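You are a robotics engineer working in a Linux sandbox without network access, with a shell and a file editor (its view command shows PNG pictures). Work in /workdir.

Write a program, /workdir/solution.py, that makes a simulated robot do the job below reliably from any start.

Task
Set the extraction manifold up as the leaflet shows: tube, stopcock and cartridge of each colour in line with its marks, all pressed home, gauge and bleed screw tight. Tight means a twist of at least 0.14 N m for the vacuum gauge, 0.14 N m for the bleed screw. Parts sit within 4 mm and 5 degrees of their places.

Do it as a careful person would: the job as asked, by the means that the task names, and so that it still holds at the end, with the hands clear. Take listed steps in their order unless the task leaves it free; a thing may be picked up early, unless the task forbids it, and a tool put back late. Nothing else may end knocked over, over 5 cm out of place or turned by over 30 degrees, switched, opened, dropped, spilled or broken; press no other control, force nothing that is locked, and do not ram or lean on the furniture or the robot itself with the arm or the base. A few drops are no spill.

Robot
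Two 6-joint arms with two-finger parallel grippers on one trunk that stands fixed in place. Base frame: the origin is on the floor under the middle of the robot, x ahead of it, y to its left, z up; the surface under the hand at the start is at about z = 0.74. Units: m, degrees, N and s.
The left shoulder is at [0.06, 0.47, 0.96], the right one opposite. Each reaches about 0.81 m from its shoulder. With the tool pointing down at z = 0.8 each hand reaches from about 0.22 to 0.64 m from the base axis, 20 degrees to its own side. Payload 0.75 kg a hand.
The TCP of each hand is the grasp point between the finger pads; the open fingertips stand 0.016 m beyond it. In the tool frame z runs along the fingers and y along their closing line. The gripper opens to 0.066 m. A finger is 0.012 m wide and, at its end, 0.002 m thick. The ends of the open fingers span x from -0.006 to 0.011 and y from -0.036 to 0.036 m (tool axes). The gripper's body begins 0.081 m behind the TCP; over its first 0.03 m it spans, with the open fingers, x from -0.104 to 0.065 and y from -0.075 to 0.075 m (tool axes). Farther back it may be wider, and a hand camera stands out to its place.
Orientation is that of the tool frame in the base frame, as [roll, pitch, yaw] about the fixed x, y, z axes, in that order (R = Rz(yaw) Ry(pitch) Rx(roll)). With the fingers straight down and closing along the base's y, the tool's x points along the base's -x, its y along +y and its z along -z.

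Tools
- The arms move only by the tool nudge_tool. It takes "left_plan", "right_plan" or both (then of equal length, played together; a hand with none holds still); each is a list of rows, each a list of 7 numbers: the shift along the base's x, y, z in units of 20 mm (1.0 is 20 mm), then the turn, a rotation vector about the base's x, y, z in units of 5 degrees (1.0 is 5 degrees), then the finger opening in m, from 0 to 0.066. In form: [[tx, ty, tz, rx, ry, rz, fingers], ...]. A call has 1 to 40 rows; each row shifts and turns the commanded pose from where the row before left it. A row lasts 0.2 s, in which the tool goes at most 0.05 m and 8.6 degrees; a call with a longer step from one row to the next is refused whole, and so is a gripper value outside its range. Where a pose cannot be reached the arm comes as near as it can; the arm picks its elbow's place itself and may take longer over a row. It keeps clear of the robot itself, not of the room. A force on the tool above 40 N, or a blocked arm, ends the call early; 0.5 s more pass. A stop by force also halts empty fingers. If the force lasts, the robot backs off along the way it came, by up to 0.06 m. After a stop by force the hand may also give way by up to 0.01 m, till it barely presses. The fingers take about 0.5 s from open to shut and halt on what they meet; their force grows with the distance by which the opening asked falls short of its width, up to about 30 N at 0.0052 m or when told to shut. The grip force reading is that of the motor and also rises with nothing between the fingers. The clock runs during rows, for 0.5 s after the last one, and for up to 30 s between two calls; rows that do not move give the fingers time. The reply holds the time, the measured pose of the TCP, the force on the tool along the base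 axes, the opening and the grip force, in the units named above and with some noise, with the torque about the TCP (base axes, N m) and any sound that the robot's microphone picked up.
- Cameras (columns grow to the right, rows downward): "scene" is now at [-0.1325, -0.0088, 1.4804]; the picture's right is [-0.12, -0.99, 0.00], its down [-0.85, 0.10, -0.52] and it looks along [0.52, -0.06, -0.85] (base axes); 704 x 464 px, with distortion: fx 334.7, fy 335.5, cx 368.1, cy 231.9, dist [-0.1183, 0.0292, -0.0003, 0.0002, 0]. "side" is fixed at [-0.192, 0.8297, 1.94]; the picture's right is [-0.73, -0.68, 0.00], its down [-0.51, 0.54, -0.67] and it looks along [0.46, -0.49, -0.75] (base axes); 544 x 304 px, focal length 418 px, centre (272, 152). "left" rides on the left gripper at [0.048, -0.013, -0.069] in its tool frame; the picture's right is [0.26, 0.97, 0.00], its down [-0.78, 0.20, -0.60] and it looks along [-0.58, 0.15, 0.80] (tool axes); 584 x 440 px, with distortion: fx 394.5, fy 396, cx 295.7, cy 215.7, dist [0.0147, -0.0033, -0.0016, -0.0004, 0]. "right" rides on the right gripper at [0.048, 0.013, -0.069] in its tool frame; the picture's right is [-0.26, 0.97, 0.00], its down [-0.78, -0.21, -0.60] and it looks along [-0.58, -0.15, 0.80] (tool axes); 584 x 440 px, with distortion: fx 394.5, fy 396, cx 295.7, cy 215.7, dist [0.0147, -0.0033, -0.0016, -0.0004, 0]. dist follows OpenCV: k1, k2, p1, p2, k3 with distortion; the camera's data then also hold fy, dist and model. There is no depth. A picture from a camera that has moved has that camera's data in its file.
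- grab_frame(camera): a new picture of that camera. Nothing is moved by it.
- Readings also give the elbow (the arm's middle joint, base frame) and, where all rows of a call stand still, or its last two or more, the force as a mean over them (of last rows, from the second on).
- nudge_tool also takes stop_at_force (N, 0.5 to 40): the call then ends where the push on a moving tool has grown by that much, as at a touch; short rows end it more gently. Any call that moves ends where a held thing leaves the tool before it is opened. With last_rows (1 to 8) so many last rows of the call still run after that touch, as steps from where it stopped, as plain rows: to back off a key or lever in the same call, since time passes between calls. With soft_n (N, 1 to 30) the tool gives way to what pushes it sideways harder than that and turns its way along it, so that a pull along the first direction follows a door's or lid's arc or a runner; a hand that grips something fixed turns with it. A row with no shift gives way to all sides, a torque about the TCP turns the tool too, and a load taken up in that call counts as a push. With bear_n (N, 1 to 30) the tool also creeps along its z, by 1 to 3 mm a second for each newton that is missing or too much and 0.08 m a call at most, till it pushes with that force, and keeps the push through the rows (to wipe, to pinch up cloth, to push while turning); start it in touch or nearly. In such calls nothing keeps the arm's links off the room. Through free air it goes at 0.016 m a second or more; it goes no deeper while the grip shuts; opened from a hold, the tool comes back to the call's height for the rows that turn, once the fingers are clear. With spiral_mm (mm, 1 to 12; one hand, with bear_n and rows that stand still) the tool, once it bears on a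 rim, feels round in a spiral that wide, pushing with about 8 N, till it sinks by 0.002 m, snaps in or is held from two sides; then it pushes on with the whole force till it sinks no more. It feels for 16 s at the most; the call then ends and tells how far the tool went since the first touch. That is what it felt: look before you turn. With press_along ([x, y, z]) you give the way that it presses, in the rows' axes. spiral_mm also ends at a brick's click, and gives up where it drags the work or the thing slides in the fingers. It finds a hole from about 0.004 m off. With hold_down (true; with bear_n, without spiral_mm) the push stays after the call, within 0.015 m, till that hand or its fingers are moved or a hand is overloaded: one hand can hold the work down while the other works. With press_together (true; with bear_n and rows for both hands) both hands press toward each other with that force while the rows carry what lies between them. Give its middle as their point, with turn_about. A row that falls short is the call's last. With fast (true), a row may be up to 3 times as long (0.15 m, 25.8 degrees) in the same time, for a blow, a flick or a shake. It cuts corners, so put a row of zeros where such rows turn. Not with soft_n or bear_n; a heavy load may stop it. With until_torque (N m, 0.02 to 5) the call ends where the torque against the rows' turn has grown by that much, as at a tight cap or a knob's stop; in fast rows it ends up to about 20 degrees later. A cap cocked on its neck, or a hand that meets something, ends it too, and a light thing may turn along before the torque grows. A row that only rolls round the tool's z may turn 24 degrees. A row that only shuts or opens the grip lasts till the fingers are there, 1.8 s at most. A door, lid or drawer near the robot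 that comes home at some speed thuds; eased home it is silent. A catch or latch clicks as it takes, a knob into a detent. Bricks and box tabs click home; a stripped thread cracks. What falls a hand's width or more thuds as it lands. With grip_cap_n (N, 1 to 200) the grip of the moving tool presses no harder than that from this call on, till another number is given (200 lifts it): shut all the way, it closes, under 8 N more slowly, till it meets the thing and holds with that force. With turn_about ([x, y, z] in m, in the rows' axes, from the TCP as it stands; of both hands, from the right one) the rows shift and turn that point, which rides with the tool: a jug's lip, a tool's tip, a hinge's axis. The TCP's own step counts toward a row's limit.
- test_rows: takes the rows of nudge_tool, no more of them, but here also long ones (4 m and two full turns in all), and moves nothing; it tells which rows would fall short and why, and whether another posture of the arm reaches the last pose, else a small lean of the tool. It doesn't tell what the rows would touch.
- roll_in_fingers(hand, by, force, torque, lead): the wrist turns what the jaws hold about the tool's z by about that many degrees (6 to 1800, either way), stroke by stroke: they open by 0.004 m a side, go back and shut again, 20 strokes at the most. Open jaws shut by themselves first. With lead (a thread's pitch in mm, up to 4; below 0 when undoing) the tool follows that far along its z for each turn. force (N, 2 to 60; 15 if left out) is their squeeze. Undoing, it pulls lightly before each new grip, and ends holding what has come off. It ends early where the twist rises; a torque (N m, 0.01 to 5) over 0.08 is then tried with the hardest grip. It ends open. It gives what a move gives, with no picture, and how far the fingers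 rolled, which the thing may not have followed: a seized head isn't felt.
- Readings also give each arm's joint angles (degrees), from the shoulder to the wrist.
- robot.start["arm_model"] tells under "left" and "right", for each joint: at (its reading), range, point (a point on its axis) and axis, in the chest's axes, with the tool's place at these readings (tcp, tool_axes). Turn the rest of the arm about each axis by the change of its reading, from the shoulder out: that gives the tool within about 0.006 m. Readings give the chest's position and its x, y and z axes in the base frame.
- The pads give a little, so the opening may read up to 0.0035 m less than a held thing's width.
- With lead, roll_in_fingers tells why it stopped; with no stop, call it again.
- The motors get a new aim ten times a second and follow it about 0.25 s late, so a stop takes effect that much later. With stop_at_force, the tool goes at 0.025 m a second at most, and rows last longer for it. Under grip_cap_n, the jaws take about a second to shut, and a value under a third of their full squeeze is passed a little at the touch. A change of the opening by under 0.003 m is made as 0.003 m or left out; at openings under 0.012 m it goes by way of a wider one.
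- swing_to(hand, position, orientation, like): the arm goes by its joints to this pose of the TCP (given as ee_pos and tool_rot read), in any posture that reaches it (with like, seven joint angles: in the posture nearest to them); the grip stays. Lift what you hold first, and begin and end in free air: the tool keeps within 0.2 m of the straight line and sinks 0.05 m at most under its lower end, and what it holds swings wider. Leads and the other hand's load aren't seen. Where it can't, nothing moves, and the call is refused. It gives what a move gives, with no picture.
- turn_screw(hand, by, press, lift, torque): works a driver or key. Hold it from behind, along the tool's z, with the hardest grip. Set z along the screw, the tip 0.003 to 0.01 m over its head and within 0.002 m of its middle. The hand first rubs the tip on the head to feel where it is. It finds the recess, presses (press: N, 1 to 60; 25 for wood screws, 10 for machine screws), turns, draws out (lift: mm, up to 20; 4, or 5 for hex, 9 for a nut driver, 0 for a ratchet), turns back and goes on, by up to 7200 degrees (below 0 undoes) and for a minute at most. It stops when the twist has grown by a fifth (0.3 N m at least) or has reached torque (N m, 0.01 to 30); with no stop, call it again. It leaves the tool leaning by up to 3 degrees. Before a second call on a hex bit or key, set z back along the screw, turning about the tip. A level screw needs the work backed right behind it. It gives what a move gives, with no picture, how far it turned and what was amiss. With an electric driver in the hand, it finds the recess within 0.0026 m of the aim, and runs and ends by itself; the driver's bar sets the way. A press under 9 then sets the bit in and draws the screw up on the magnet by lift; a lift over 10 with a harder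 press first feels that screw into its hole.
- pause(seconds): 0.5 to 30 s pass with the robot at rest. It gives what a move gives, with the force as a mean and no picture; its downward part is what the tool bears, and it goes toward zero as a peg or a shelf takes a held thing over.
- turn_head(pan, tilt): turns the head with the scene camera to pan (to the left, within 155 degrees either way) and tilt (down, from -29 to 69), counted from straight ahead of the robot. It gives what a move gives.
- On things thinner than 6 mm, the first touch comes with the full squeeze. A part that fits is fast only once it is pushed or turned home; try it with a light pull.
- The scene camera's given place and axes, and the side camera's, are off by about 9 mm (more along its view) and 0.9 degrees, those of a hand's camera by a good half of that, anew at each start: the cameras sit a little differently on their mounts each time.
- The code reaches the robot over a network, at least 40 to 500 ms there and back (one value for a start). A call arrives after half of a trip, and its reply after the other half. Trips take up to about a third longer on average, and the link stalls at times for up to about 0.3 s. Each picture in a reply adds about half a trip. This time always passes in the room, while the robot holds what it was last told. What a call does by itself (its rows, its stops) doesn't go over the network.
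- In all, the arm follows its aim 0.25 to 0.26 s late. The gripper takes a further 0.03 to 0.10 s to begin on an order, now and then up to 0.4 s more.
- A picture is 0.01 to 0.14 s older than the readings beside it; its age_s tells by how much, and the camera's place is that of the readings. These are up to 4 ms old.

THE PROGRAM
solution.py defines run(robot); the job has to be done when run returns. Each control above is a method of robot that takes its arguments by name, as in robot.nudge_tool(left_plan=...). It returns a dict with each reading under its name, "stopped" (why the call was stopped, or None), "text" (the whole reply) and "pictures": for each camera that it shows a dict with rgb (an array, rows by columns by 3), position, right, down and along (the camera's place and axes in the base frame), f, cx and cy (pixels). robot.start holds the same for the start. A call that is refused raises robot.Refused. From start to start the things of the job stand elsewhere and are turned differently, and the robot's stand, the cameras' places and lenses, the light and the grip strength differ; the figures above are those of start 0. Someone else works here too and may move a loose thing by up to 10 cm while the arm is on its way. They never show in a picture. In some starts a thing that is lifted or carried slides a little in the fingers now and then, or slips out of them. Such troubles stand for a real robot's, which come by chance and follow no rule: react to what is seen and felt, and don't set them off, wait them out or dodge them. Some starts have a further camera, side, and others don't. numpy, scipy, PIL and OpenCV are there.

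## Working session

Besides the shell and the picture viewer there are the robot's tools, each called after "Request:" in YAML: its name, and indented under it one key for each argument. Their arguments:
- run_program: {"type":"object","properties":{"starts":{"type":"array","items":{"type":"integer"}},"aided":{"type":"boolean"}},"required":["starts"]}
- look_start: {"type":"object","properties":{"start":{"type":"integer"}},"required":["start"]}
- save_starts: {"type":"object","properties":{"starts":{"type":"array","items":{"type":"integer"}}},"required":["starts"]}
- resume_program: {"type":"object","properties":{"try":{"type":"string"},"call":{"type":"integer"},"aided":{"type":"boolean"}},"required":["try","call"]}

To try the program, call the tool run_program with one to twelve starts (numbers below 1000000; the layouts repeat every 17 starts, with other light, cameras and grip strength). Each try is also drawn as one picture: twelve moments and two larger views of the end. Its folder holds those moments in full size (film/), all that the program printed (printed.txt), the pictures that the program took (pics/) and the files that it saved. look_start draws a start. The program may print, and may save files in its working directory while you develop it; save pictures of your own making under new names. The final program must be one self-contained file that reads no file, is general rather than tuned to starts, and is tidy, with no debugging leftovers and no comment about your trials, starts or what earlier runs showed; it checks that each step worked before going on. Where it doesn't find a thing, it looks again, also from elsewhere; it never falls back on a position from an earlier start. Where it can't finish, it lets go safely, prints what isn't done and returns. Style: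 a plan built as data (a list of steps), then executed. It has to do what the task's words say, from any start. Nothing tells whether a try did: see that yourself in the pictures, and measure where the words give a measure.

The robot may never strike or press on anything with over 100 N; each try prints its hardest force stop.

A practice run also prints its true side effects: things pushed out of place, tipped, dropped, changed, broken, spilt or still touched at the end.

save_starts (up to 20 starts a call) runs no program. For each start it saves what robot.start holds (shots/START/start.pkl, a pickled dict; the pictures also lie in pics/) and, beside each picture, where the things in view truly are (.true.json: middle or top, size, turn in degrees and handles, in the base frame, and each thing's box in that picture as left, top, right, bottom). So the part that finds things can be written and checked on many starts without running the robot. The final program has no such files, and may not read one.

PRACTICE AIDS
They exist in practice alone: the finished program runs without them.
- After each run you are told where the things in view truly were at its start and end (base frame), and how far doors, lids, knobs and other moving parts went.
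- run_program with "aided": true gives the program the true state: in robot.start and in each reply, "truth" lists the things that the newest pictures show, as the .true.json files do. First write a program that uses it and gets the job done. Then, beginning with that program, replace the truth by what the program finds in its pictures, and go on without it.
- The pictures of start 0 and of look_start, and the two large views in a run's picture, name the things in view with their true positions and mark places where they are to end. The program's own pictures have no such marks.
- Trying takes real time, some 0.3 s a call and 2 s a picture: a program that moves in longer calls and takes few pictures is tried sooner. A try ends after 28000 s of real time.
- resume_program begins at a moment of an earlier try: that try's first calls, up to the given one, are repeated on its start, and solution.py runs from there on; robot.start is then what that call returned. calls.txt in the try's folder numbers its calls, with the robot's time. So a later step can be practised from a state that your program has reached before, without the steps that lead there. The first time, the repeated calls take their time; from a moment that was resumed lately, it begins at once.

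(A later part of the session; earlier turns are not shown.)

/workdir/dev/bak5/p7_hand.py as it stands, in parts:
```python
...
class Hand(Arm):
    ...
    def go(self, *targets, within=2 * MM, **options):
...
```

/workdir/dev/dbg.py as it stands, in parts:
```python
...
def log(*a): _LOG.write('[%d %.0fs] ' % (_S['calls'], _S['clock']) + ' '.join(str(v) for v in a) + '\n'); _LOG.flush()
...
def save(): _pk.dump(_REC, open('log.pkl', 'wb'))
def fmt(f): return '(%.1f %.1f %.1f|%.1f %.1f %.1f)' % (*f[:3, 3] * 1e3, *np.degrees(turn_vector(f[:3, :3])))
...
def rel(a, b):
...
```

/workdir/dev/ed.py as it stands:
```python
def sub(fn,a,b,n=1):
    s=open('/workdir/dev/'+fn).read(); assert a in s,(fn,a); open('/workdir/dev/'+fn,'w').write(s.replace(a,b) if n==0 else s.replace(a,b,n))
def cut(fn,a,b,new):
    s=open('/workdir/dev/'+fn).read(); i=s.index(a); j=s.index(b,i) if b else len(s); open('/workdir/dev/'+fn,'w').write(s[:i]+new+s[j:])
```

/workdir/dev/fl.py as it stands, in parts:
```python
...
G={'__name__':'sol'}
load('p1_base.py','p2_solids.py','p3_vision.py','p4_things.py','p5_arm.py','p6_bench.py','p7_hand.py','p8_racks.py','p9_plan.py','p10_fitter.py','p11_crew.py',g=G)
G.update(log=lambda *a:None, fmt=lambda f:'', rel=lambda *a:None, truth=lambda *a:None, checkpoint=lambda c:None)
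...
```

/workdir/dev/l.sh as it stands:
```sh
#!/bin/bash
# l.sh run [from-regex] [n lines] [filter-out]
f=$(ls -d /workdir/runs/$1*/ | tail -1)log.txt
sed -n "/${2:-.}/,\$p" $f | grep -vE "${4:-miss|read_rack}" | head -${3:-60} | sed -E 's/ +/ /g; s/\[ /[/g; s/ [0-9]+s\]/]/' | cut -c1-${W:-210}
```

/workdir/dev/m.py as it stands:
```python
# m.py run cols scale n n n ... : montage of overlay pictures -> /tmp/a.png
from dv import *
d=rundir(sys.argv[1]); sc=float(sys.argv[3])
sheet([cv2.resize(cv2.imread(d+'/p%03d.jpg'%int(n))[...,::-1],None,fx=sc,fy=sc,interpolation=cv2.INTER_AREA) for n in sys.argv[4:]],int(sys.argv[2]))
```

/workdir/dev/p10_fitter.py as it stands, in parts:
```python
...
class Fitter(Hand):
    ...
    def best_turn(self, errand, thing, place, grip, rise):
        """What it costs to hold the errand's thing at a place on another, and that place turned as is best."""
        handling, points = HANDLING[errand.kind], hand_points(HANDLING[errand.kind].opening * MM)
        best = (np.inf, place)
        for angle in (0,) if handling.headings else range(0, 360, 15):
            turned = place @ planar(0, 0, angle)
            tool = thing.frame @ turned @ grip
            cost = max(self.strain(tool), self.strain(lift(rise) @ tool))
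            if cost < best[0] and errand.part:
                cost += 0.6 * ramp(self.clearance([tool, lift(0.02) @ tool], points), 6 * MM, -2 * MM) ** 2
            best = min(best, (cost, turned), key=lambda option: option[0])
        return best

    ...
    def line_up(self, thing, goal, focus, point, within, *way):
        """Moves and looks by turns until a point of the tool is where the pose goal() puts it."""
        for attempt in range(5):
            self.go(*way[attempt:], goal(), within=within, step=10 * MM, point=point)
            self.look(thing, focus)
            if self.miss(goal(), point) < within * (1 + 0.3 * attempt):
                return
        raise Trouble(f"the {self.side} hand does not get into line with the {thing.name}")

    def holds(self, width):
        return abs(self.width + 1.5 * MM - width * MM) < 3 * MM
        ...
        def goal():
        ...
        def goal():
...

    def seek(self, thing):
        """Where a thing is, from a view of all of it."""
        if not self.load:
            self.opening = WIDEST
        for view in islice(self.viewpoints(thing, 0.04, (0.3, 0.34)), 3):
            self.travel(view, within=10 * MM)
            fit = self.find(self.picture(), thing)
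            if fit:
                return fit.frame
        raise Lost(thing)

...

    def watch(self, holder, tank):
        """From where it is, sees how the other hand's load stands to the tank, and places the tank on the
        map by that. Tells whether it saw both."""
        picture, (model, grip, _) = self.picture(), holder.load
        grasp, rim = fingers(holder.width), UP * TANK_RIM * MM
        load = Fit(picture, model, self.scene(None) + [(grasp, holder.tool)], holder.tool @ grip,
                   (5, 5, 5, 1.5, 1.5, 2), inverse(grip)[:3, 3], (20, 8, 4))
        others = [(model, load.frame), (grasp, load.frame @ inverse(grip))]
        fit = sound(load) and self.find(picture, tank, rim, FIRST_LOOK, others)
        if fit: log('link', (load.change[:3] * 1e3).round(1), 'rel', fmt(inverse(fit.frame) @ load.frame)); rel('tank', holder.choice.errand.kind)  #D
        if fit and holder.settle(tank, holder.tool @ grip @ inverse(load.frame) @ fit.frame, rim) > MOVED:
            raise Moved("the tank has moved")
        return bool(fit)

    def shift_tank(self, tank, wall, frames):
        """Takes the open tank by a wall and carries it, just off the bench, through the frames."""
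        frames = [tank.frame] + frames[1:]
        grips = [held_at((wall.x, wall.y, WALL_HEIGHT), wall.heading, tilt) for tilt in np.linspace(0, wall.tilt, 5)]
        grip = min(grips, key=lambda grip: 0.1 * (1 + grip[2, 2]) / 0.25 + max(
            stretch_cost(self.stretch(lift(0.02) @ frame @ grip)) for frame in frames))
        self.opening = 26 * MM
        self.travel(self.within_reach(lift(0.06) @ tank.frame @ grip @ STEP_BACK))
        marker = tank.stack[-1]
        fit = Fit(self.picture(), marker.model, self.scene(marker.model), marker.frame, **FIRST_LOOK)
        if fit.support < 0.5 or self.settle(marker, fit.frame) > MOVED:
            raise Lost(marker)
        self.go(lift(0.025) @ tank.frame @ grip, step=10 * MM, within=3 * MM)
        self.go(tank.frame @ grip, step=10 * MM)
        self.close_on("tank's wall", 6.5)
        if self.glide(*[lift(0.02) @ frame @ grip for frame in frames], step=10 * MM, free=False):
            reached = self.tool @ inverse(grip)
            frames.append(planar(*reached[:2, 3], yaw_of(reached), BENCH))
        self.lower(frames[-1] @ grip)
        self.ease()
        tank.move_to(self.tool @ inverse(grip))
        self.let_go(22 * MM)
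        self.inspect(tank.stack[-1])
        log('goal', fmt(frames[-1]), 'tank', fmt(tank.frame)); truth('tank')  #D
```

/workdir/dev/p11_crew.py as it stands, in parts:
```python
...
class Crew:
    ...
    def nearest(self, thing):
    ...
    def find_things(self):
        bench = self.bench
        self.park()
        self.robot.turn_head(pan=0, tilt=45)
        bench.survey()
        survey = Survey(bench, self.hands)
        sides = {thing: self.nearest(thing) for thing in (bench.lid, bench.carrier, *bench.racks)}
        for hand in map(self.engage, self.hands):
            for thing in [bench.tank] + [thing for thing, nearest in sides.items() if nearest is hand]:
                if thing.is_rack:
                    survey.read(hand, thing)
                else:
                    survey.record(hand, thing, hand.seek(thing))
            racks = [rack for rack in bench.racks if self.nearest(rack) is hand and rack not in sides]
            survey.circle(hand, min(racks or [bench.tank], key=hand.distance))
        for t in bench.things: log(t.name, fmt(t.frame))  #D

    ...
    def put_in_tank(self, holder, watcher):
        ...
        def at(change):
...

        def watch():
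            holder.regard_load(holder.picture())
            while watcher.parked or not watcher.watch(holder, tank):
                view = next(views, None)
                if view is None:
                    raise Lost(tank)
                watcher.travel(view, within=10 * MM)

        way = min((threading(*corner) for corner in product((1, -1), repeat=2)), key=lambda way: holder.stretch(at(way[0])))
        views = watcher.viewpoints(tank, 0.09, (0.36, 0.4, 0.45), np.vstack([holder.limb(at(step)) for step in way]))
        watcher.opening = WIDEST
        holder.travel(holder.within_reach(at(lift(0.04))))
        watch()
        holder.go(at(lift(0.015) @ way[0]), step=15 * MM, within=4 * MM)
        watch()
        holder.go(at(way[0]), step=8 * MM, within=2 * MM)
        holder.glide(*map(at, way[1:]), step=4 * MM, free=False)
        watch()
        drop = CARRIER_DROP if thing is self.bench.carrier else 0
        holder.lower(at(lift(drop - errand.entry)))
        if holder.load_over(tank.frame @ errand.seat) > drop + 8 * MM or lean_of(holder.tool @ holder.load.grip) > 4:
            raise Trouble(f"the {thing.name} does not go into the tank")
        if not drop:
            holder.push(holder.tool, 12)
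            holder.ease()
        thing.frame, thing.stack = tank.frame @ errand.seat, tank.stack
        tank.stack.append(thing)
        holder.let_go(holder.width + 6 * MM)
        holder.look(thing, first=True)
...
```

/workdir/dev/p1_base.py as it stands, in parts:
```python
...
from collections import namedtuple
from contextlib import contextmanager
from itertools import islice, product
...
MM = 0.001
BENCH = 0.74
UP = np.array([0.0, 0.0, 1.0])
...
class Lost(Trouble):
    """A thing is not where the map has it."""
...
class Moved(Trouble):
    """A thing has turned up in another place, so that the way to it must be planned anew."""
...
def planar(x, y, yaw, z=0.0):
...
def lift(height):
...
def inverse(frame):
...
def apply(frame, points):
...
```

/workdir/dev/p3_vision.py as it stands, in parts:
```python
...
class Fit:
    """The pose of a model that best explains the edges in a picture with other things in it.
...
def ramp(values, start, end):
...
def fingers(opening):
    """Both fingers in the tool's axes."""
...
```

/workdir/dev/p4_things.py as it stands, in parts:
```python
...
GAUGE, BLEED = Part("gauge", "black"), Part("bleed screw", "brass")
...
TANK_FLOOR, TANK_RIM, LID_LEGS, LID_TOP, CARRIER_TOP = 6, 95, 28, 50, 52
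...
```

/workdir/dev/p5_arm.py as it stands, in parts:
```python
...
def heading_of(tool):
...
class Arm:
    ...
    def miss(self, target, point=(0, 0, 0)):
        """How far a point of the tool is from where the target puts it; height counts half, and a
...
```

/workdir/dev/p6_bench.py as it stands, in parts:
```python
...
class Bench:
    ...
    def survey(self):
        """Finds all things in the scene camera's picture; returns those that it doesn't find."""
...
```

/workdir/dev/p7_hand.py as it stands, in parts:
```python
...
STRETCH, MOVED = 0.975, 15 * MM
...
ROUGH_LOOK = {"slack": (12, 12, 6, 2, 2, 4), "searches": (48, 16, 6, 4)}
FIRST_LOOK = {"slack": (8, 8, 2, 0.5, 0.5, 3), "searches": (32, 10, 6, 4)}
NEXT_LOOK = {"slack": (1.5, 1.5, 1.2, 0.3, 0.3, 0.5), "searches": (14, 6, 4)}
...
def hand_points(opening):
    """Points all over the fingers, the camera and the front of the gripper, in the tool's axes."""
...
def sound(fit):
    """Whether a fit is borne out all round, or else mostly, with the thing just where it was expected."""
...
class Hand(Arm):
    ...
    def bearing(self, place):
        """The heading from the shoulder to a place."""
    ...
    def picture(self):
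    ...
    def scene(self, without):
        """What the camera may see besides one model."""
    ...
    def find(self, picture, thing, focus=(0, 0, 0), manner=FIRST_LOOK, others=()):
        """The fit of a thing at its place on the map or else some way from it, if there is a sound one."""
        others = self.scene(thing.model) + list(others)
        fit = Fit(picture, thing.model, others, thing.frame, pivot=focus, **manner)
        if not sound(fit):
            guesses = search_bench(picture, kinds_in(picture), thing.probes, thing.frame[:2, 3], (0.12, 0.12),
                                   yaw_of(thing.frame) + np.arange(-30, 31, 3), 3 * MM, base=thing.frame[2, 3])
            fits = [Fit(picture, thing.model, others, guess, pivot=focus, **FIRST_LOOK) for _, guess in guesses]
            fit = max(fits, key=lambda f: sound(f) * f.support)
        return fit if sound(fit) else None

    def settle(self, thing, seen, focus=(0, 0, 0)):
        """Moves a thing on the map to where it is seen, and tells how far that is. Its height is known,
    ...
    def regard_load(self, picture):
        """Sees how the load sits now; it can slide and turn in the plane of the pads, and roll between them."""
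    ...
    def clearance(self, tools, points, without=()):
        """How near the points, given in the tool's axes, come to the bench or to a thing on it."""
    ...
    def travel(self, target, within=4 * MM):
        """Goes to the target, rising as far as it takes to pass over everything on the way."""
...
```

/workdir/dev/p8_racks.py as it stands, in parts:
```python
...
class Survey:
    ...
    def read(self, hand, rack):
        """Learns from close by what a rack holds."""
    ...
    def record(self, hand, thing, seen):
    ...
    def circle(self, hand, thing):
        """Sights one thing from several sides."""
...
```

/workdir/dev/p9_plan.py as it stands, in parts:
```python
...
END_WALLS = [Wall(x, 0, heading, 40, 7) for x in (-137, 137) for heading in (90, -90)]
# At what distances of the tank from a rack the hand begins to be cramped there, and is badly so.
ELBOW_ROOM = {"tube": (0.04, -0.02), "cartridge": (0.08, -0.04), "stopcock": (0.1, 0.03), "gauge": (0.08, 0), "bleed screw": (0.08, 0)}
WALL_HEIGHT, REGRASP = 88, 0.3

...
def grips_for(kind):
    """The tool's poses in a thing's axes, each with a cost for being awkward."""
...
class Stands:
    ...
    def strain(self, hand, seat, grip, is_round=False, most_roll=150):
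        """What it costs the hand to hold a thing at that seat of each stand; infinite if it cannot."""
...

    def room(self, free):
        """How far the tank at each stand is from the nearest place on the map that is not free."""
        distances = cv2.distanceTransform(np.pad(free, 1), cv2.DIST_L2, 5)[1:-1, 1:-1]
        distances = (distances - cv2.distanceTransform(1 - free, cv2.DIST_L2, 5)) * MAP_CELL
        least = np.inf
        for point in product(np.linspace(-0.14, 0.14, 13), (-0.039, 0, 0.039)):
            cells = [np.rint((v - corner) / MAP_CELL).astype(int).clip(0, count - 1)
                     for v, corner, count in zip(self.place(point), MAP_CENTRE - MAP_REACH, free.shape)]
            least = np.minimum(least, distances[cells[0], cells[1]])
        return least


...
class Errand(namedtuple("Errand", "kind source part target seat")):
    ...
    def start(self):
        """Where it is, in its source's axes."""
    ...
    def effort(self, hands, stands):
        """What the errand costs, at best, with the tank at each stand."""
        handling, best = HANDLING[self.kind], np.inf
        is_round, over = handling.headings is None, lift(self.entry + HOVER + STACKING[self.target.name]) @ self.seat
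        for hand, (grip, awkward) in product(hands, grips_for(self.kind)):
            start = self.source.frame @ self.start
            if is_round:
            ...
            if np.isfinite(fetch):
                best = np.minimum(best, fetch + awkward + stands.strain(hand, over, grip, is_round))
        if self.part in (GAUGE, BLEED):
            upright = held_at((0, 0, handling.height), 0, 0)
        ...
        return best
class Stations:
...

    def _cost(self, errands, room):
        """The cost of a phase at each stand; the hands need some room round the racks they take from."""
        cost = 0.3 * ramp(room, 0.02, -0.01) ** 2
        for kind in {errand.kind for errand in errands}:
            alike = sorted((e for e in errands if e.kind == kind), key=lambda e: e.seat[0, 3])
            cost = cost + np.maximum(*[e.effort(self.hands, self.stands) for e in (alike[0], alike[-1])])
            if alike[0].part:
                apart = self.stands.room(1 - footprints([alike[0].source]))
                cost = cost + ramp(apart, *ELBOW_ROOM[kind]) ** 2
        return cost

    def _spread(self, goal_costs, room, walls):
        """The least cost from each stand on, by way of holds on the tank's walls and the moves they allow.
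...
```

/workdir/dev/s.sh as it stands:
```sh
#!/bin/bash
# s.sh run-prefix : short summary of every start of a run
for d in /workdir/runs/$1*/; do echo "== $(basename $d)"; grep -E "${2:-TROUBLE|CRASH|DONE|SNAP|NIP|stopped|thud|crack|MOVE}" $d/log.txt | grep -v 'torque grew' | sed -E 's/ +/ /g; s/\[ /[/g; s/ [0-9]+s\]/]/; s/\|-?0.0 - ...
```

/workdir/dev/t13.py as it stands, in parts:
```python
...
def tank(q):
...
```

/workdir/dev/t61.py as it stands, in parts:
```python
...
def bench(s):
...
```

```bash
cd /workdir/dev; W=150 ./s.sh 037 'READ|TROUBLE|LOCATE' | awk '!s[$0]++' | cut -c1-110 | head -70; ./l.sh 037_start37 '######' 22 'miss|read_rack|nudge'
```

```text
== 037_start34
[10] READ tube rack tube 0.97 (-4.7 8.5 1.0|-0.0 0.7 1.0)
[12] READ cartridge rack cartridge 0.96 (-3.6 10.4 -0.2|0.5 0.8 -0.6)
[27] READ stopcock rack stopcock 0.98 (1.6 2.6 2.1|-0.1 0.2 0.4)
[29] READ screw rack screw 0.94 (4.0 5.0 0.6|0.2 -0.2 -2.4)
== 037_start37
[10] TROUBLE Lost the tank was not found @ seek:1945<find_things:2043
[13] LOCATE tank 0.960049 (430.5 93.5 -10.0)
[19] TROUBLE Lost the tank was not found @ seek:1945<inspect:1948<recover:2172
[22] LOCATE tank 0.94770193 (427.5 93.5 -10.0)
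[28] TROUBLE Lost the tank was not found @ seek:1945<inspect:1948<recover:2172
[31] LOCATE tank 0.9655555 (430.5 93.5 -10.0)
[37] TROUBLE Lost the tank was not found @ seek:1945<inspect:1948<recover:2172
[40] LOCATE tank 0.95190763 (430.5 93.5 -10.0)
[53] TROUBLE Lost the tank was not found @ seek:1945<find_things:2043
[56] LOCATE tank 0.93247 (428.5 93.5 -9.0)
[62] TROUBLE Lost the tank was not found @ seek:1945<inspect:1948<recover:2172
[65] LOCATE tank 0.9273829 (428.5 93.5 -9.0)
[71] TROUBLE Lost the tank was not found @ seek:1945<inspect:1948<recover:2172
[74] LOCATE tank 0.9225793 (431.5 93.5 -9.0)
[80] TROUBLE Lost the tank was not found @ seek:1945<inspect:1948<recover:2172
== 037_start40
[10] READ tube rack tube 0.96 (-10.6 16.4 2.5|0.4 2.7 -3.4)
[12] READ cartridge rack cartridge 0.97 (-0.5 11.4 5.3|2.4 2.2 -0.8)
[27] READ stopcock rack stopcock 0.98 (-4.7 -0.3 -1.9|-0.3 -0.6 -4.4)
[29] READ screw rack screw 0.96 (-0.8 -1.4 1.2|0.6 -0.8 -2.8)
== 037_start45
[10] READ tube rack tube 0.98 (-3.2 8.1 2.1|0.4 0.4 0.7)
[12] READ cartridge rack cartridge 0.94 (0.5 0.1 -0.1|0.7 0.1 -0.4)
[27] READ stopcock rack stopcock 0.98 (12.5 1.1 2.2|-1.0 -0.7 0.1)
[29] READ screw rack screw 0.95 (9.9 0.0 0.3|-0.8 -0.4 1.8)
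== 037_start46
[10] READ tube rack tube 0.94 (1.0 -1.7 1.7|-0.8 -0.2 -0.9)
[12] READ cartridge rack cartridge 0.94 (-1.8 -4.9 -0.2|0.4 0.3 2.2)
[27] READ stopcock rack stopcock 0.98 (-3.6 7.0 1.4|0.0 0.1 1.8)
[29] READ screw rack screw 0.95 (-2.7 1.4 0.3|0.3 -0.4 1.3)
== 037_start49
[13] LOCATE tank 0.9912189 (561.0 -64.0 -98.0)
[26] TROUBLE Lost the tank was not found @ seek:1945<find_things:2043
[29] LOCATE tank 0.9950221 (562.5 -64.0 -98.0)
[44] TROUBLE Lost the tank was not found @ seek:1945<find_things:2043
[47] LOCATE tank 0.996342 (565.5 -61.0 -96.0)
[60] TROUBLE Lost the tank was not found @ seek:1945<find_things:2043
[63] LOCATE tank 0.9880458 (562.5 -64.0 -98.0)
[74] TROUBLE Lost the tank was not found @ seek:1945<find_things:2043
[77] LOCATE tank 0.9932656 (562.5 -61.0 -96.0)
[90] TROUBLE Lost the tank was not found @ seek:1945<find_things:2043
[93] LOCATE tank 0.9924025 (564.0 -61.0 -96.0)
[104] TROUBLE Lost the tank was not found @ seek:1945<find_things:2043
[107] LOCATE tank 0.992827 (565.5 -61.0 -96.0)
[120] TROUBLE Lost the tank was not found @ seek:1945<find_things:2043
== 037_start52
[14] READ tube rack tube 0.95 (-5.8 10.2 3.5|0.5 -0.8 -1.2)
[16] READ cartridge rack cartridge 0.97 (-1.9 4.9 -0.3|0.7 -0.3 -1.6)
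[31] READ stopcock rack stopcock 0.98 (-6.1 3.8 1.4|-0.4 -0.0 0.8)
[33] READ screw rack screw 0.95 (-4.1 2.6 0.4|0.3 -0.4 1.5)
== 037_start55
[10] READ tube rack tube 0.97 (1.2 2.0 1.7|-0.0 0.2 0.1)
[12] READ cartridge rack cartridge 0.90 (1.2 5.1 0.6|0.2 0.2 -0.3)
[27] TROUBLE Lost the tank was not found @ seek:1945<find_things:2043
[30] LOCATE tank 0.9922171 (471.7 -138.7 -92.1)
[45] READ tube rack tube 0.96 (1.2 2.0 2.3|-0.1 0.0 0.4)
[47] READ cartridge rack cartridge 0.90 (1.6 4.8 0.8|0.1 0.1 -0.1)
[62] READ stopcock rack stopcock 0.99 (-10.0 19.3 -4.7|-2.0 2.0 1.9)
[64] READ screw rack screw 0.96 (-3.3 14.4 -1.8|-0.6 1.7 -0.6)
[0] ###### 0 find the things
[0] CK 0 step 0
[3] turn_ r 0 find_things {'pan': 0, 'tilt': 45} F [-0.2 0.4 4.1] w65.9 z1029.9
[6] fit p3 find<seek<find_things s0.19 w0.04 d2.33 n332 ch [9. -22.4 1.2] [0.1 0.1 1.5]
[6] fit p3 find<seek<find_things s0.35 w0.13 d2.19 n338 ch [-10.6 13.9 -2. ] [-0.4 0.1 3.3]
[6] fit p3 find<seek<find_things s0.08 w0.04 d2.95 n352 ch [1.1 -4.6 0.6] [0. 0.1 3. ]
[6] fit p3 find<seek<find_things s0.07 w0.05 d3.05 n345 ch [0.4 -1. 0.2] [-0. 0. 2.2]
[8] fit p4 find<seek<find_things s0.08 w0.01 d3.66 n312 ch [-4.7 -3.7 -0.2] [-0. 0. -2.3]
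[8] fit p4 find<seek<find_things s0.52 w0.22 d1.43 n356 ch [-2.3 15.1 -1.6] [-0.4 0.2 7.4]
[8] fit p4 find<seek<find_things s0.09 w0.03 d2.68 n350 ch [-13.1 2.9 -0.3] [0. 0. 0.5]
[8] fit p4 find<seek<find_things s0.50 w0.25 d1.32 n362 ch [0.3 -8.2 -0.9] [-0.5 0.2 7.4]
[10] fit p5 find<seek<find_things s0.15 w0.05 d3.89 n323 ch [-1.1 -19.2 0.5] [0. 0. -0.1]
[10] fit p5 find<seek<find_things s0.18 w0.02 d3.11 n393 ch [-1. 4.5 -0.4] [-0. 0. -1.8]
[10] fit p5 find<seek<find_things s0.27 w0.00 d2.87 n342 ch [-2. 14.1 -0.9] [-0. 0.1 2.5]
[10] fit p5 find<seek<find_things s0.20 w0.02 d2.82 n392 ch [0.5 -1.6 0.2] [0. 0. -1.1]
[10] TROUBLE Lost the tank was not found @ seek:1945<find_things:2043
[10] TRUE manifold tank [0.423, 0.066, 0.787] 169.0 0 [0.74, 0.835]
[13] LOCATE tank 0.960049 (430.5 93.5 740.0|0.0 0.0 -10.0)
[15] fit p6 find<seek<inspect<recover s0.21 w0.13 d1.88 n317 ch [8.7 -22.3 0.9] [0.1 0.1 0.6]
[15] fit p6 find<seek<inspect<recover s0.31 w0.12 d2.14 n340 ch [-18. 18.4 -2. ] [-0.4 0.2 3.2]
[15] fit p6 find<seek<inspect<recover s0.06 w0.04 d2.94 n325 ch [1.1 -0.5 0.3] [0. 0.1 4.3]
[15] fit p6 find<seek<inspect<recover s0.07 w0.05 d3.29 n337 ch [-1.9 1.1 -0.1] [-0. -0. 1.7]
```

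```bash
cd /workdir/dev; python m.py 037_start37 3 0.9 1 2 3; cp /tmp/a.png /tmp/b.png;  python m.py 037_start49 3 0.9 1 2 3; python -c "
from PIL import Image; import numpy as np
Image.fromarray(np.vstack([np.array(Image.open(f)) for f in ('/tmp/b.png','/tmp/a.png')])).save('/tmp/a.png')"
```

```text
(no output)
```

View /tmp/a.png

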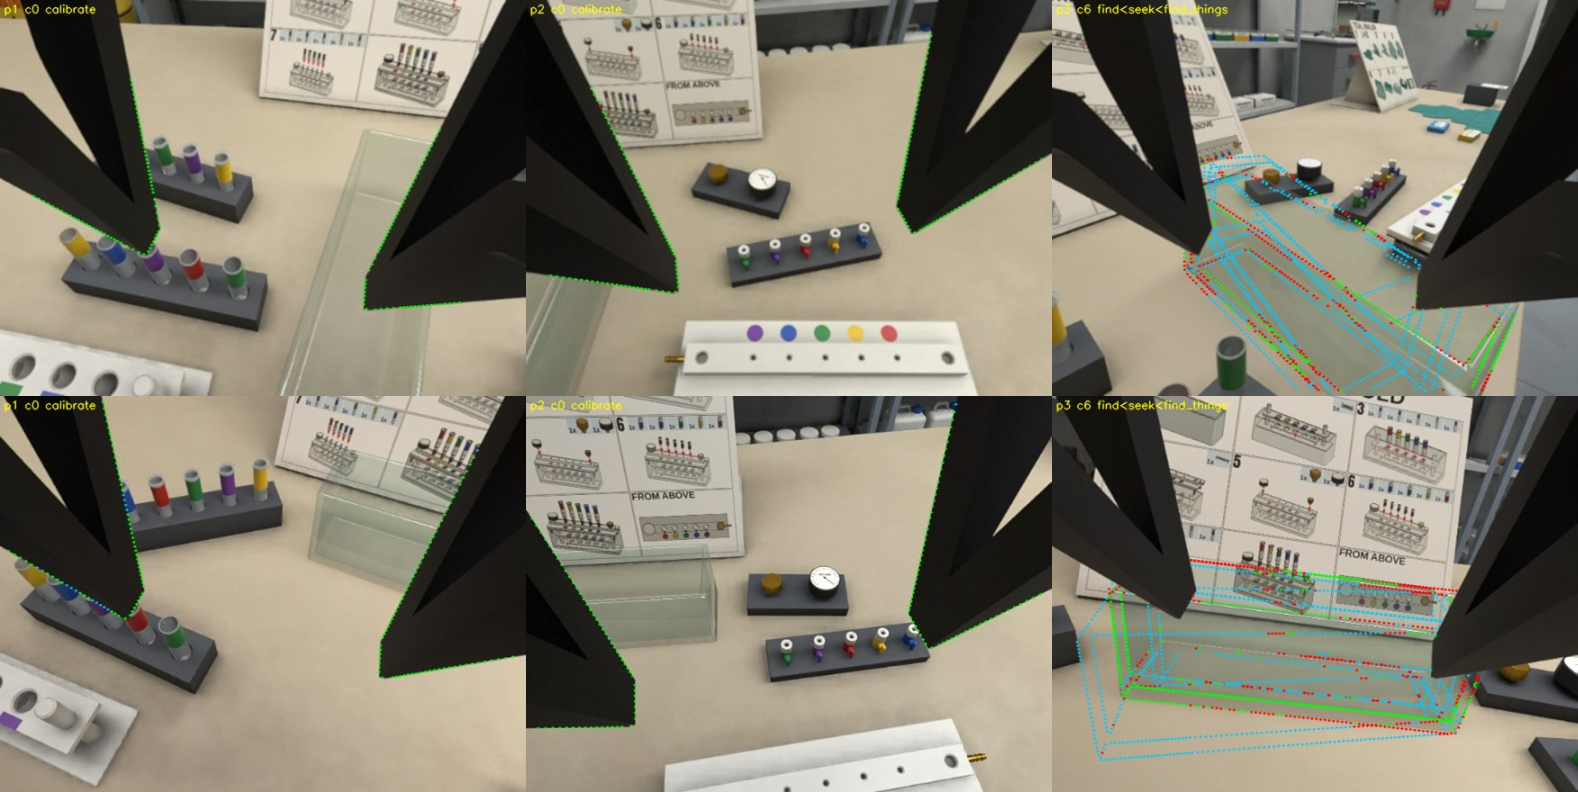

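```bash
cd /workdir/dev; cat > /tmp/e.py <<'E'
from ed import *
cut('p11_crew.py','            for thing in [bench.tank] + [thing','        for t in bench.things: log','''            for thing in [thing for thing, nearest in sides.items() if nearest is hand]:
                if thing.is_rack:
                    survey.read(hand, thing)
                else:
                    survey.record(hand, thing, hand.seek(thing, ROUGH_LOOK))
            racks = [rack for rack in bench.racks if self.nearest(rack) is hand and rack not in sides]
            survey.circle(hand, min(racks or [bench.carrier, bench.lid], key=hand.distance))
            with suppress(Lost):
                survey.record(hand, bench.tank, hand.seek(bench.tank))
''')
sub('p1_base.py','import contextmanager','import contextmanager, suppress')
sub('p10_fitter.py','def seek(self, thing):','def seek(self, thing, manner=FIRST_LOOK):')
sub('p10_fitter.py','            fit = self.find(self.picture(), thing)\n','            fit = self.find(self.picture(), thing, manner=manner)\n')
sub('p7_hand.py','pivot=focus, **FIRST_LOOK) for _, guess','pivot=focus, **dict(manner, searches=FIRST_LOOK["searches"]))\n                    for _, guess')
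# watch
cut('p10_fitter.py','    def watch(self','    def shift_tank','''    def watch(self, holder, tank, earlier):
        """From where it is, sees how the other hand's load stands to the tank, and places the tank on the
        map by that. Returns where it sees the tank, which it may have seen from here before, or None."""
        picture, (model, grip, _) = self.picture(), holder.load
        grasp, rim = fingers(holder.width), UP * TANK_RIM * MM
        load = Fit(picture, model, self.scene(None) + [(grasp, holder.tool)], holder.tool @ grip,
                   (5, 5, 5, 1.5, 1.5, 2), inverse(grip)[:3, 3], (20, 8, 4))
        if not sound(load):
            return None
        others = [(model, load.frame), (grasp, load.frame @ inverse(grip))]
        fit = earlier is not None and Fit(picture, tank.model, self.scene(tank.model) + others, earlier, pivot=rim, **NEXT_LOOK)
        if not (fit and sound(fit)):
            fit = self.find(picture, tank, rim, FIRST_LOOK, others)
        if fit: log('link', (load.change[:3] * 1e3).round(1), 'rel', fmt(inverse(fit.frame) @ load.frame)); rel('tank', holder.choice.errand.kind)  #D
        if fit and holder.settle(tank, holder.tool @ grip @ inverse(load.frame) @ fit.frame, rim) > MOVED:
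            raise Moved("the tank has moved")
        return fit and fit.frame

''')
cut('p11_crew.py','        def watch():','        way = min(','''        def watch(earlier):
            holder.regard_load(holder.picture())
            seen = None if watcher.parked else watcher.watch(holder, tank, earlier)
            while seen is None:
                view = next(views, None)
                if view is None:
                    raise Lost(tank)
                watcher.travel(view, within=10 * MM)
                seen = watcher.watch(holder, tank, None)
            return seen

''')
sub('p11_crew.py','''        watch()
        holder.go(at(lift(0.015) @ way[0]), step=15 * MM, within=4 * MM)
        watch()
''','''        seen = watch(None)
        holder.go(at(lift(0.015) @ way[0]), step=15 * MM, within=4 * MM)
        seen = watch(seen)
''')
sub('p11_crew.py','''        watch()
        drop =''','''        holder.regard_load(holder.picture())
        watcher.watch(holder, tank, seen)
        drop =''')
# line_up stops when resting
sub('p10_fitter.py','''            if self.miss(goal(), point) < within * (1 + 0.3 * attempt):
                return
''','''            if self.miss(goal(), point) < within * (1 + 0.3 * attempt):
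                return
            if self.resting and attempt:
                break
''')
E
PYTHONPATH=. python /tmp/e.py; ./l.sh 036_start35 '^\[10[0-9] ' 42 'miss|read_rack|regard' | cut -c1-200; cat t60.py
```

```text
[100] nudge r 29 go<travel<park<engage F [-6.7 0.3 -4.4] w65.6 z1027.0
[101] nudge l 21 go<travel<approach<fetch F [1.7 -1. 4. ] w56.0 z861.2
[102] fit p33 find<look<approach<fetch s0.94 w0.82 d0.64 n271 ch [-0.6 -0. -0.5] [-0.3 0.2 0. ]
[103] nudge l 11 go<line_up<approach<fetch F [2.7 -0.3 4.3] w56.0 z834.0
[104] fit p34 glance<look<line_up<approach s0.92 w0.82 d0.47 n271 ch [0.4 -0.3 0.1] [-0.3 0.1 0. ]
[105] nudge l 6 go<line_up<approach<fetch F [1.8 -1. 2.9] w56.0 z799.0
[106] nudge l 3 go<line_up<approach<fetch F [8.8 -0.9 -1. ] w56.0 z797.3
[107] nudge l 3 go<line_up<approach<fetch F [-4. 0.3 -3.3] w56.0 z797.8
[108] nudge l 3 go<line_up<approach<fetch F [10.4 -0.4 -1.8] w56.0 z797.9
[109] fit p35 glance<look<line_up<approach s0.90 w0.71 d0.26 n352 ch [0.1 -0. -0.2] [-0.4 0.1 -0. ]
[110] nudge l 1 grip<close_on<fetch<fit F [0.7 0.5 -0.7] w37.1 z798.1
[111] nudge l 8 go<rise<fetch<fit F [0.6 0.1 -7.5] w37.1 z841.7
[113] nudge l 31 go<travel<put_in_tank<deliver F [-10.6 12.1 -4.2] w37.1 z936.4
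[115] nudge r 23 go<travel<watch<put_in_tank F [0.6 0. 4.1] w65.6 z1008.8
[116] fit p38 watch<watch<put_in_tank<deliver s0.88 w0.66 d0.84 n414 ch [2.1 -0.7 2.3] [0.4 -0.2 -0.3]
[116] fit p38 find<watch<watch<put_in_tank s0.88 w0.82 d1.36 n178 ch [-0.5 0.1 -0.4] [0.2 0.4 0.1]
[116] link [2.1 -0.7 2.3] rel (2.3 2.5 140.0|1.1 -0.5 0.0)
[116] TRUE carrier in tank [-2. -3. 180.] yaw -180.0 tilts 0 1 foot [0.878, 0.963] base [0.414, 0.026, 0.787] 90.0
[117] nudge l 6 go<put_in_tank<deliver<fit F [10.6 -12. -2.2] w37.1 z923.5
[118] nudge l 3 go<put_in_tank<deliver<fit F [1.7 -1.3 -5.9] w37.1 z933.5
[120] fit p40 watch<watch<put_in_tank<deliver s0.83 w0.59 d0.87 n403 ch [1.2 0. 1.6] [1.2 -0. -0.2]
[120] fit p40 find<watch<watch<put_in_tank s0.87 w0.76 d1.45 n196 ch [1.4 1.2 0.4] [0.4 0.4 -0.3]
[120] link [1.2 0. 1.6] rel (7.9 1.8 139.9|11.9 -4.0 0.3)
[120] TRUE carrier in tank [-5. 5. 178.] yaw -180.0 tilts 0 12 foot [0.862, 0.974] base [0.414, 0.026, 0.787] 90.0
[121] nudge l 5 go<put_in_tank<deliver<fit F [2. -0.9 2.4] w37.1 z914.6
[122] nudge l 36 put_in_tank<deliver<fit F [-9.1 11.6 2.2] w37.1 z873.2
[124] fit p42 watch<watch<put_in_tank<deliver s0.78 w0.58 d1.20 n391 ch [1.4 0.3 3.5] [0.7 -0.2 -0.4]
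[124] fit p42 find<watch<watch<put_in_tank s0.73 w0.46 d1.53 n229 ch [0.3 4.7 1.5] [0.3 0.3 -0.2]
[124] link [1.4 0.3 3.5] rel (3.7 -1.9 80.3|1.5 -1.1 -0.5)
[124] TRUE carrier in tank [-1. -1. 117.] yaw -180.0 tilts 0 1 foot [0.812, 0.901] base [0.414, 0.026, 0.787] 90.0
[125] nudge l 13 lower<put_in_tank<deliver<fit F [-15.2 16.3 12.4] w37.1 z827.4
[126] load (3.4 -1.9 28.7|0.4 0.2 -0.5) slid (1.0 -0.0 1.8|0.1 -0.7 0.1)
[126] TROUBLE Trouble the carrier does not go into the tank @ put_in_tank:2136<deliver:2104<fit:2094
[126] TRUE manifold tank [0.415, 0.026, 0.788] 90.0 0 [0.74, 0.836]
[127] nudge l 8 go<rise<recover F [-1. 0.4 -7.1] w37.1 z876.5
[127] CK 127 step 2
[128] nudge r 23 go<travel<park<engage F [-6.6 0.5 -5. ] w65.6 z1023.8
[129] nudge l 6 go<travel<put_in_tank<deliver F [12. -13.2 -0.7] w37.1 z926.8
[131] nudge r 26 go<travel<watch<put_in_tank F [-0.2 -9.7 -3.2] w65.6 z1036.8
[132] fit p45 watch<watch<put_in_tank<deliver s0.89 w0.85 d0.94 n413 ch [1.3 -1.3 -3.7] [0.8 -0.4 0. ]
[132] fit p45 find<watch<watch<put_in_tank s0.91 w0.75 d1.33 n286 ch [4.5 -3. -1.1] [0.6 0.1 -0.4]
[132] link [1.3 -1.3 -3.7] rel (-4.1 3.4 131.2|0.1 2.0 0.5)
# offline: plan each layout with noise, then the real choose() for every errand
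from fl import *
import sys
M=pickle.load(open('maps.pkl','rb')); Hand.calibrate=lambda s,d:None
class Rb: start=pickle.load(open('/workdir/shots/0/start.pkl','rb'))
def sim(s,seed):
    rng=np.random.default_rng(seed*100+s); crew=Crew(Rb); b=crew.bench; b.ground=cv2.erode(M[s][0],np.ones((5,5)))
    b.racks=[make_rack(k,[COLOURS[i] for i in rng.permutation(5)]) for k in RACKS]
    for t,f in zip([b.tank,b.carrier,b.lid,*b.racks,b.leaflet],M[s][1]): t.frame=f.copy()
    o=[]; G['log']=lambda *a: o.append('<%s>'%a[0][5:]) if a[0].startswith('COST') else None
    def shift(self,tank,wall,fr):
        o.append('%s%.0f/%.0f'%(self.side[0],1e3*np.linalg.norm((fr[-1]-fr[0])[:2,3]),yaw_of(inverse(fr[0])@fr[-1]))); tank.move_to(fr[-1]@planar(*rng.normal(0,(.006,.006,1.5))))
    Fitter.shift_tank=shift; Fitter.park=lambda s:None
    def fetch(self,c): self.choice=c; c.errand.source.frame=None
    def down(self): self.choice.errand.source.frame=free_spot(b,self,self.choice.grip); o.append('ASIDE')
    Fitter.fetch=fetch; Fitter.set_down=down
    try:
        for ph in PHASES:
            crew.bring_tank(ph[0])
            for kind in ph:
                worst=[0,99,0,0]
                while errands_for(b)[kind]:
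                    c=crew.choose(errands_for(b)[kind]); e=c.errand; h=c.hand
                    with e.source.lacking(e.part):
                        P=hand_points(HANDLING[kind].opening*MM); T=[e.source.frame@c.start@c.grip,e.target.frame@c.seat@c.grip]
                        cl=min(h.clearance([t],P) for t in T) if e.part else .099
                    worst=[max(worst[0],c.cost),min(worst[1],cl*1e3),max(worst[2],h.stretch(lift(e.entry)@T[1]),h.stretch(T[0])),max(worst[3],180-lean_of(c.grip))]
                    if e.part: del e.source.holds[e.part]; e.target.holds[e.part]=tuple(e.seat[[0,2],3]/MM-(0,6.2*(e.part in (GAUGE,BLEED))))
                    else: e.source.frame=b.tank.frame@e.seat; e.source.stack=b.tank.stack; b.tank.stack.append(e.source)
                if worst[0]>0.2 or worst[1]<2.5 or worst[2]>.955: o.append('%s[%.2f %.0fmm %.3f t%.0f]'%(kind[:4],*worst))
    except Trouble as t: o.append(str(t))
    print(s,*o,flush=True)
for s in map(int,sys.argv[2:] or range(17)): sim(s,int(sys.argv[1]))
```

```bash
cd /workdir/dev; cat > /tmp/e.py <<'E'
from ed import *
sub('p11_crew.py','> drop + 8 * MM or','> 1.5 * drop + 8 * MM or')
cut('p9_plan.py','# At what distances of the tank','WALL_HEIGHT, REGRASP','''# The tank as it is when each kind of part is fetched: boxes of some length, width and height (mm).
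CLOSED_TANK = (300, 78, 112), (272, 36, 146)
TANK_BULK = {"tube": [(280, 78, TANK_RIM)], "gauge": CLOSED_TANK[:1], "bleed screw": CLOSED_TANK, "stopcock": CLOSED_TANK,
             "cartridge": (*CLOSED_TANK, (156, 20, 211))}
''')
sub('p9_plan.py','''    def room(self, free):''','''    def apart(self, tool, points, size):
        """How far a hand's points are from a box (mm) at each stand, at least."""
        points, half, gap = apply(tool, points), np.array(size) * MM / 2, -np.inf
        points = points[points[:, 2] < BENCH + 2 * half[2] + 8 * MM]
        for angle in (self.yaw, self.yaw + 90, heading_of(tool), heading_of(tool) + 90):
            cos, sin, skew = np.cos(np.radians(angle)), np.sin(np.radians(angle)), np.radians(angle - self.yaw)
            along = np.multiply.outer(cos, points[:, 0]) + np.multiply.outer(sin, points[:, 1])
            middle, spread = cos * self.x + sin * self.y, half[0] * np.abs(np.cos(skew)) + half[1] * np.abs(np.sin(skew))
            gap = np.maximum(gap, np.maximum(along.min(-1) - middle, middle - along.max(-1)) - spread)
        return gap

    def room(self, free):''')
cut('p9_plan.py','        for hand, (grip, awkward) in product(hands, grips_for','        if self.part in (GAUGE, BLEED)','''        start, points = self.source.frame @ self.start, hand_points(handling.opening * MM)
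        for hand, (grip, awkward) in product(hands, grips_for(self.kind)):
            fetch = np.inf
            for swing in (-90, -45, 0, 45, 90) if is_round else (0,):
                tool = (planar(*start[:2, 3], hand.bearing(start[:3, 3]) + swing, start[2, 3]) if is_round else start) @ grip
                cost = max(hand.strain(tool), hand.strain(lift(0.04) @ tool))
                if np.isfinite(cost):
                    for size in TANK_BULK.get(self.kind, ()):
                        cost = cost + 2 * ramp(stands.apart(tool, points, size), 0.02, -0.03) ** 2
                    fetch = np.minimum(fetch, cost)
            if np.isfinite(fetch).any():
                best = np.minimum(best, fetch + awkward + stands.strain(hand, over, grip, is_round))
''')
cut('p9_plan.py','    def _cost(self','    def _spread','''    def _cost(self, errands, room):
        """The cost of a phase at each stand, by the hardest errand of each kind."""
        cost = 0.3 * ramp(room, 0.02, -0.01) ** 2
        for kind in {errand.kind for errand in errands}:
            cost = cost + np.max([self._effort(errand) for errand in errands if errand.kind == kind], 0)
        return cost

    def _effort(self, errand):
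        return np.broadcast_to(errand.effort(self.hands, self.stands), self.shape)

''')
sub('p10_fitter.py','''                cost += 0.6 * ramp(self.clearance([tool, lift(0.02) @ tool], points), 6 * MM, -2 * MM) ** 2
''','''                gaps = np.array([self.clearance([lift(height) @ tool], points) for height in (0, 0.012, 0.025, 0.04)])
                cost += 0.5 * (ramp(gaps, 6 * MM, -2 * MM) ** 2).sum()
''')
E
PYTHONPATH=. python /tmp/e.py; (time python t60.py 0 0 1 2 3 4 5 6 7 8) > /tmp/o1 2>&1 & python t60.py 0 9 10 11 12 13 14 15 16 > /tmp/o2 2>&1; wait; cat /tmp/o1 /tmp/o2
```

```text
0 <1.52> r72/10 <1.12> <0.96> tube[0.23 3mm 0.947 t24] <0.81> stop[0.23 3mm 0.920 t28] cart[0.69 -1mm 0.933 t42]
1 <inf> ASIDE <3.40> l100/0 <2.49> r156/-30 <1.94> <1.90> <1.83> r60/0 <1.43> gaug[0.22 10mm 0.905 t40] stop[0.20 6mm 0.931 t28] cart[0.76 -1mm 0.948 t49]
2 <1.16> r144/70 <0.60> <0.51> <0.39>
3 <9.96> <9.89> <9.79> l60/-70 <6.24> lid[0.31 99mm 0.933 t30] gaug[0.46 10mm 0.958 t40] stop[2.47 -4mm 0.945 t42] cart[0.28 4mm 0.927 t35]
4 <1.10> r179/0 <0.67> <0.55> tube[0.35 3mm 0.957 t24] <0.35>
5 <2.38> r161/90 <1.57> <1.39> <1.22> gaug[0.29 8mm 0.930 t40] stop[0.51 4mm 0.955 t35]
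6 <1.55> r126/20 <1.16> <1.02> tube[0.21 3mm 0.925 t24] <0.82> lid[0.23 99mm 0.927 t0] stop[0.32 5mm 0.942 t20]
7 <2.32> l45/0 <1.94> carr[0.31 99mm 0.942 t24] <1.59> l122/-30 <1.02> tube[0.27 3mm 0.952 t24] <0.86> stop[0.29 4mm 0.948 t20] cart[0.21 4mm 0.913 t35]
8 <inf> ASIDE <inf> ASIDE <2.16> l72/0 <1.52> l165/-20 <0.98> carr[0.20 99mm 0.919 t0] <0.95> <0.91> r82/-0 <0.51> cart[0.38 3mm 0.936 t42]

real	1m13.109s
user	1m12.308s
sys	0m0.278s
9 <1.27> r82/60 <1.24> <0.98> tube[0.22 3mm 0.922 t24] <0.59> cart[0.20 6mm 0.929 t28]
10 <1.23> <1.18> r179/90 <0.59> tube[0.28 3mm 0.952 t24] <0.44>
11 <2.07> l40/-90 <1.38> carr[0.25 99mm 0.898 t16] <1.30> tube[0.27 3mm 0.944 t24] <1.13> gaug[0.29 10mm 0.914 t40] stop[0.32 6mm 0.949 t35]
12 <6.20> l63/30 <5.78> <5.70> <5.63> l63/10 <3.97> lid[0.24 99mm 0.950 t20] gaug[0.27 10mm 0.951 t30] stop[2.04 -4mm 0.923 t35] cart[0.25 6mm 0.911 t35]
13 <2.58> l80/-70 <1.91> <1.74> tube[0.22 3mm 0.945 t24] <1.54> lid[0.31 99mm 0.925 t30] gaug[0.30 10mm 0.911 t40] stop[0.51 6mm 0.941 t35] cart[0.25 4mm 0.907 t35]
14 <1.66> r117/60 <1.23> <1.08> <0.95> r20/50 <0.49> cart[0.38 6mm 0.924 t42]
15 <2.07> r228/40 <0.97> <0.79> <0.58> cart[0.27 4mm 0.940 t35]
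16 <1.25> l200/-40 <0.57> <0.51> <0.46>
```

```bash
cd /workdir/dev; cat t61.py | head -30; python t61.py 3 12 2>&1 | tail -5
```

```text
# top view of layouts
from fl import *
import sys
M=pickle.load(open('maps.pkl','rb'))
def top(b,extra=(),sc=420):
    im=np.full((int(.8*sc),int(1.5*sc),3),90,np.uint8)
    g=cv2.resize(b.ground[::-1,::-1],(im.shape[1],im.shape[0]),interpolation=0); im[g>0]=220
    P=lambda p:(int((0.75-p[1])*sc),int((0.9-p[0])*sc))
    for t in b.things:
        c=apply(t.frame,t.outline()); cv2.polylines(im,[np.array([P(p) for p in c])],True,(0,0,255) if t is b.tank else (0,0,0),1,cv2.LINE_AA)
        cv2.putText(im,t.name[:4],P(t.frame[:3,3]+(0,.03,0)),0,.4,(200,0,0),1,cv2.LINE_AA)
        cv2.line(im,P(t.frame[:3,3]),P(apply(t.frame,(0,-.04,0))),(0,150,0),1)
    for f in extra:
        c=apply(f,b.tank.outline()); cv2.polylines(im,[np.array([P(p) for p in c])],True,(255,0,255),1,cv2.LINE_AA)
    for y in (.47,-.47):
        for r in (.5,.6): cv2.circle(im,P((.06,y)),int(r*sc),(0,160,255),1,cv2.LINE_AA)
    return im
def bench(s):
    b=Bench(None); b.ground=cv2.erode(M[s][0],np.ones((5,5)))
    for t,f in zip([b.tank,b.carrier,b.lid,*b.racks,b.leaflet],M[s][1]): t.frame=f.copy()
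    return b
if __name__=='__main__':
    L=[int(a) for a in sys.argv[1:]]; ims=[top(bench(s)) for s in L]
    for im,s in zip(ims,L): cv2.putText(im,str(s),(5,20),0,.7,(0,255,255),2)
    if len(ims)%2: ims.append(ims[0]*0)
    cv2.imwrite('/tmp/a.png',np.vstack([np.hstack(ims[i:i+2]) for i in range(0,len(ims),2)]))
```

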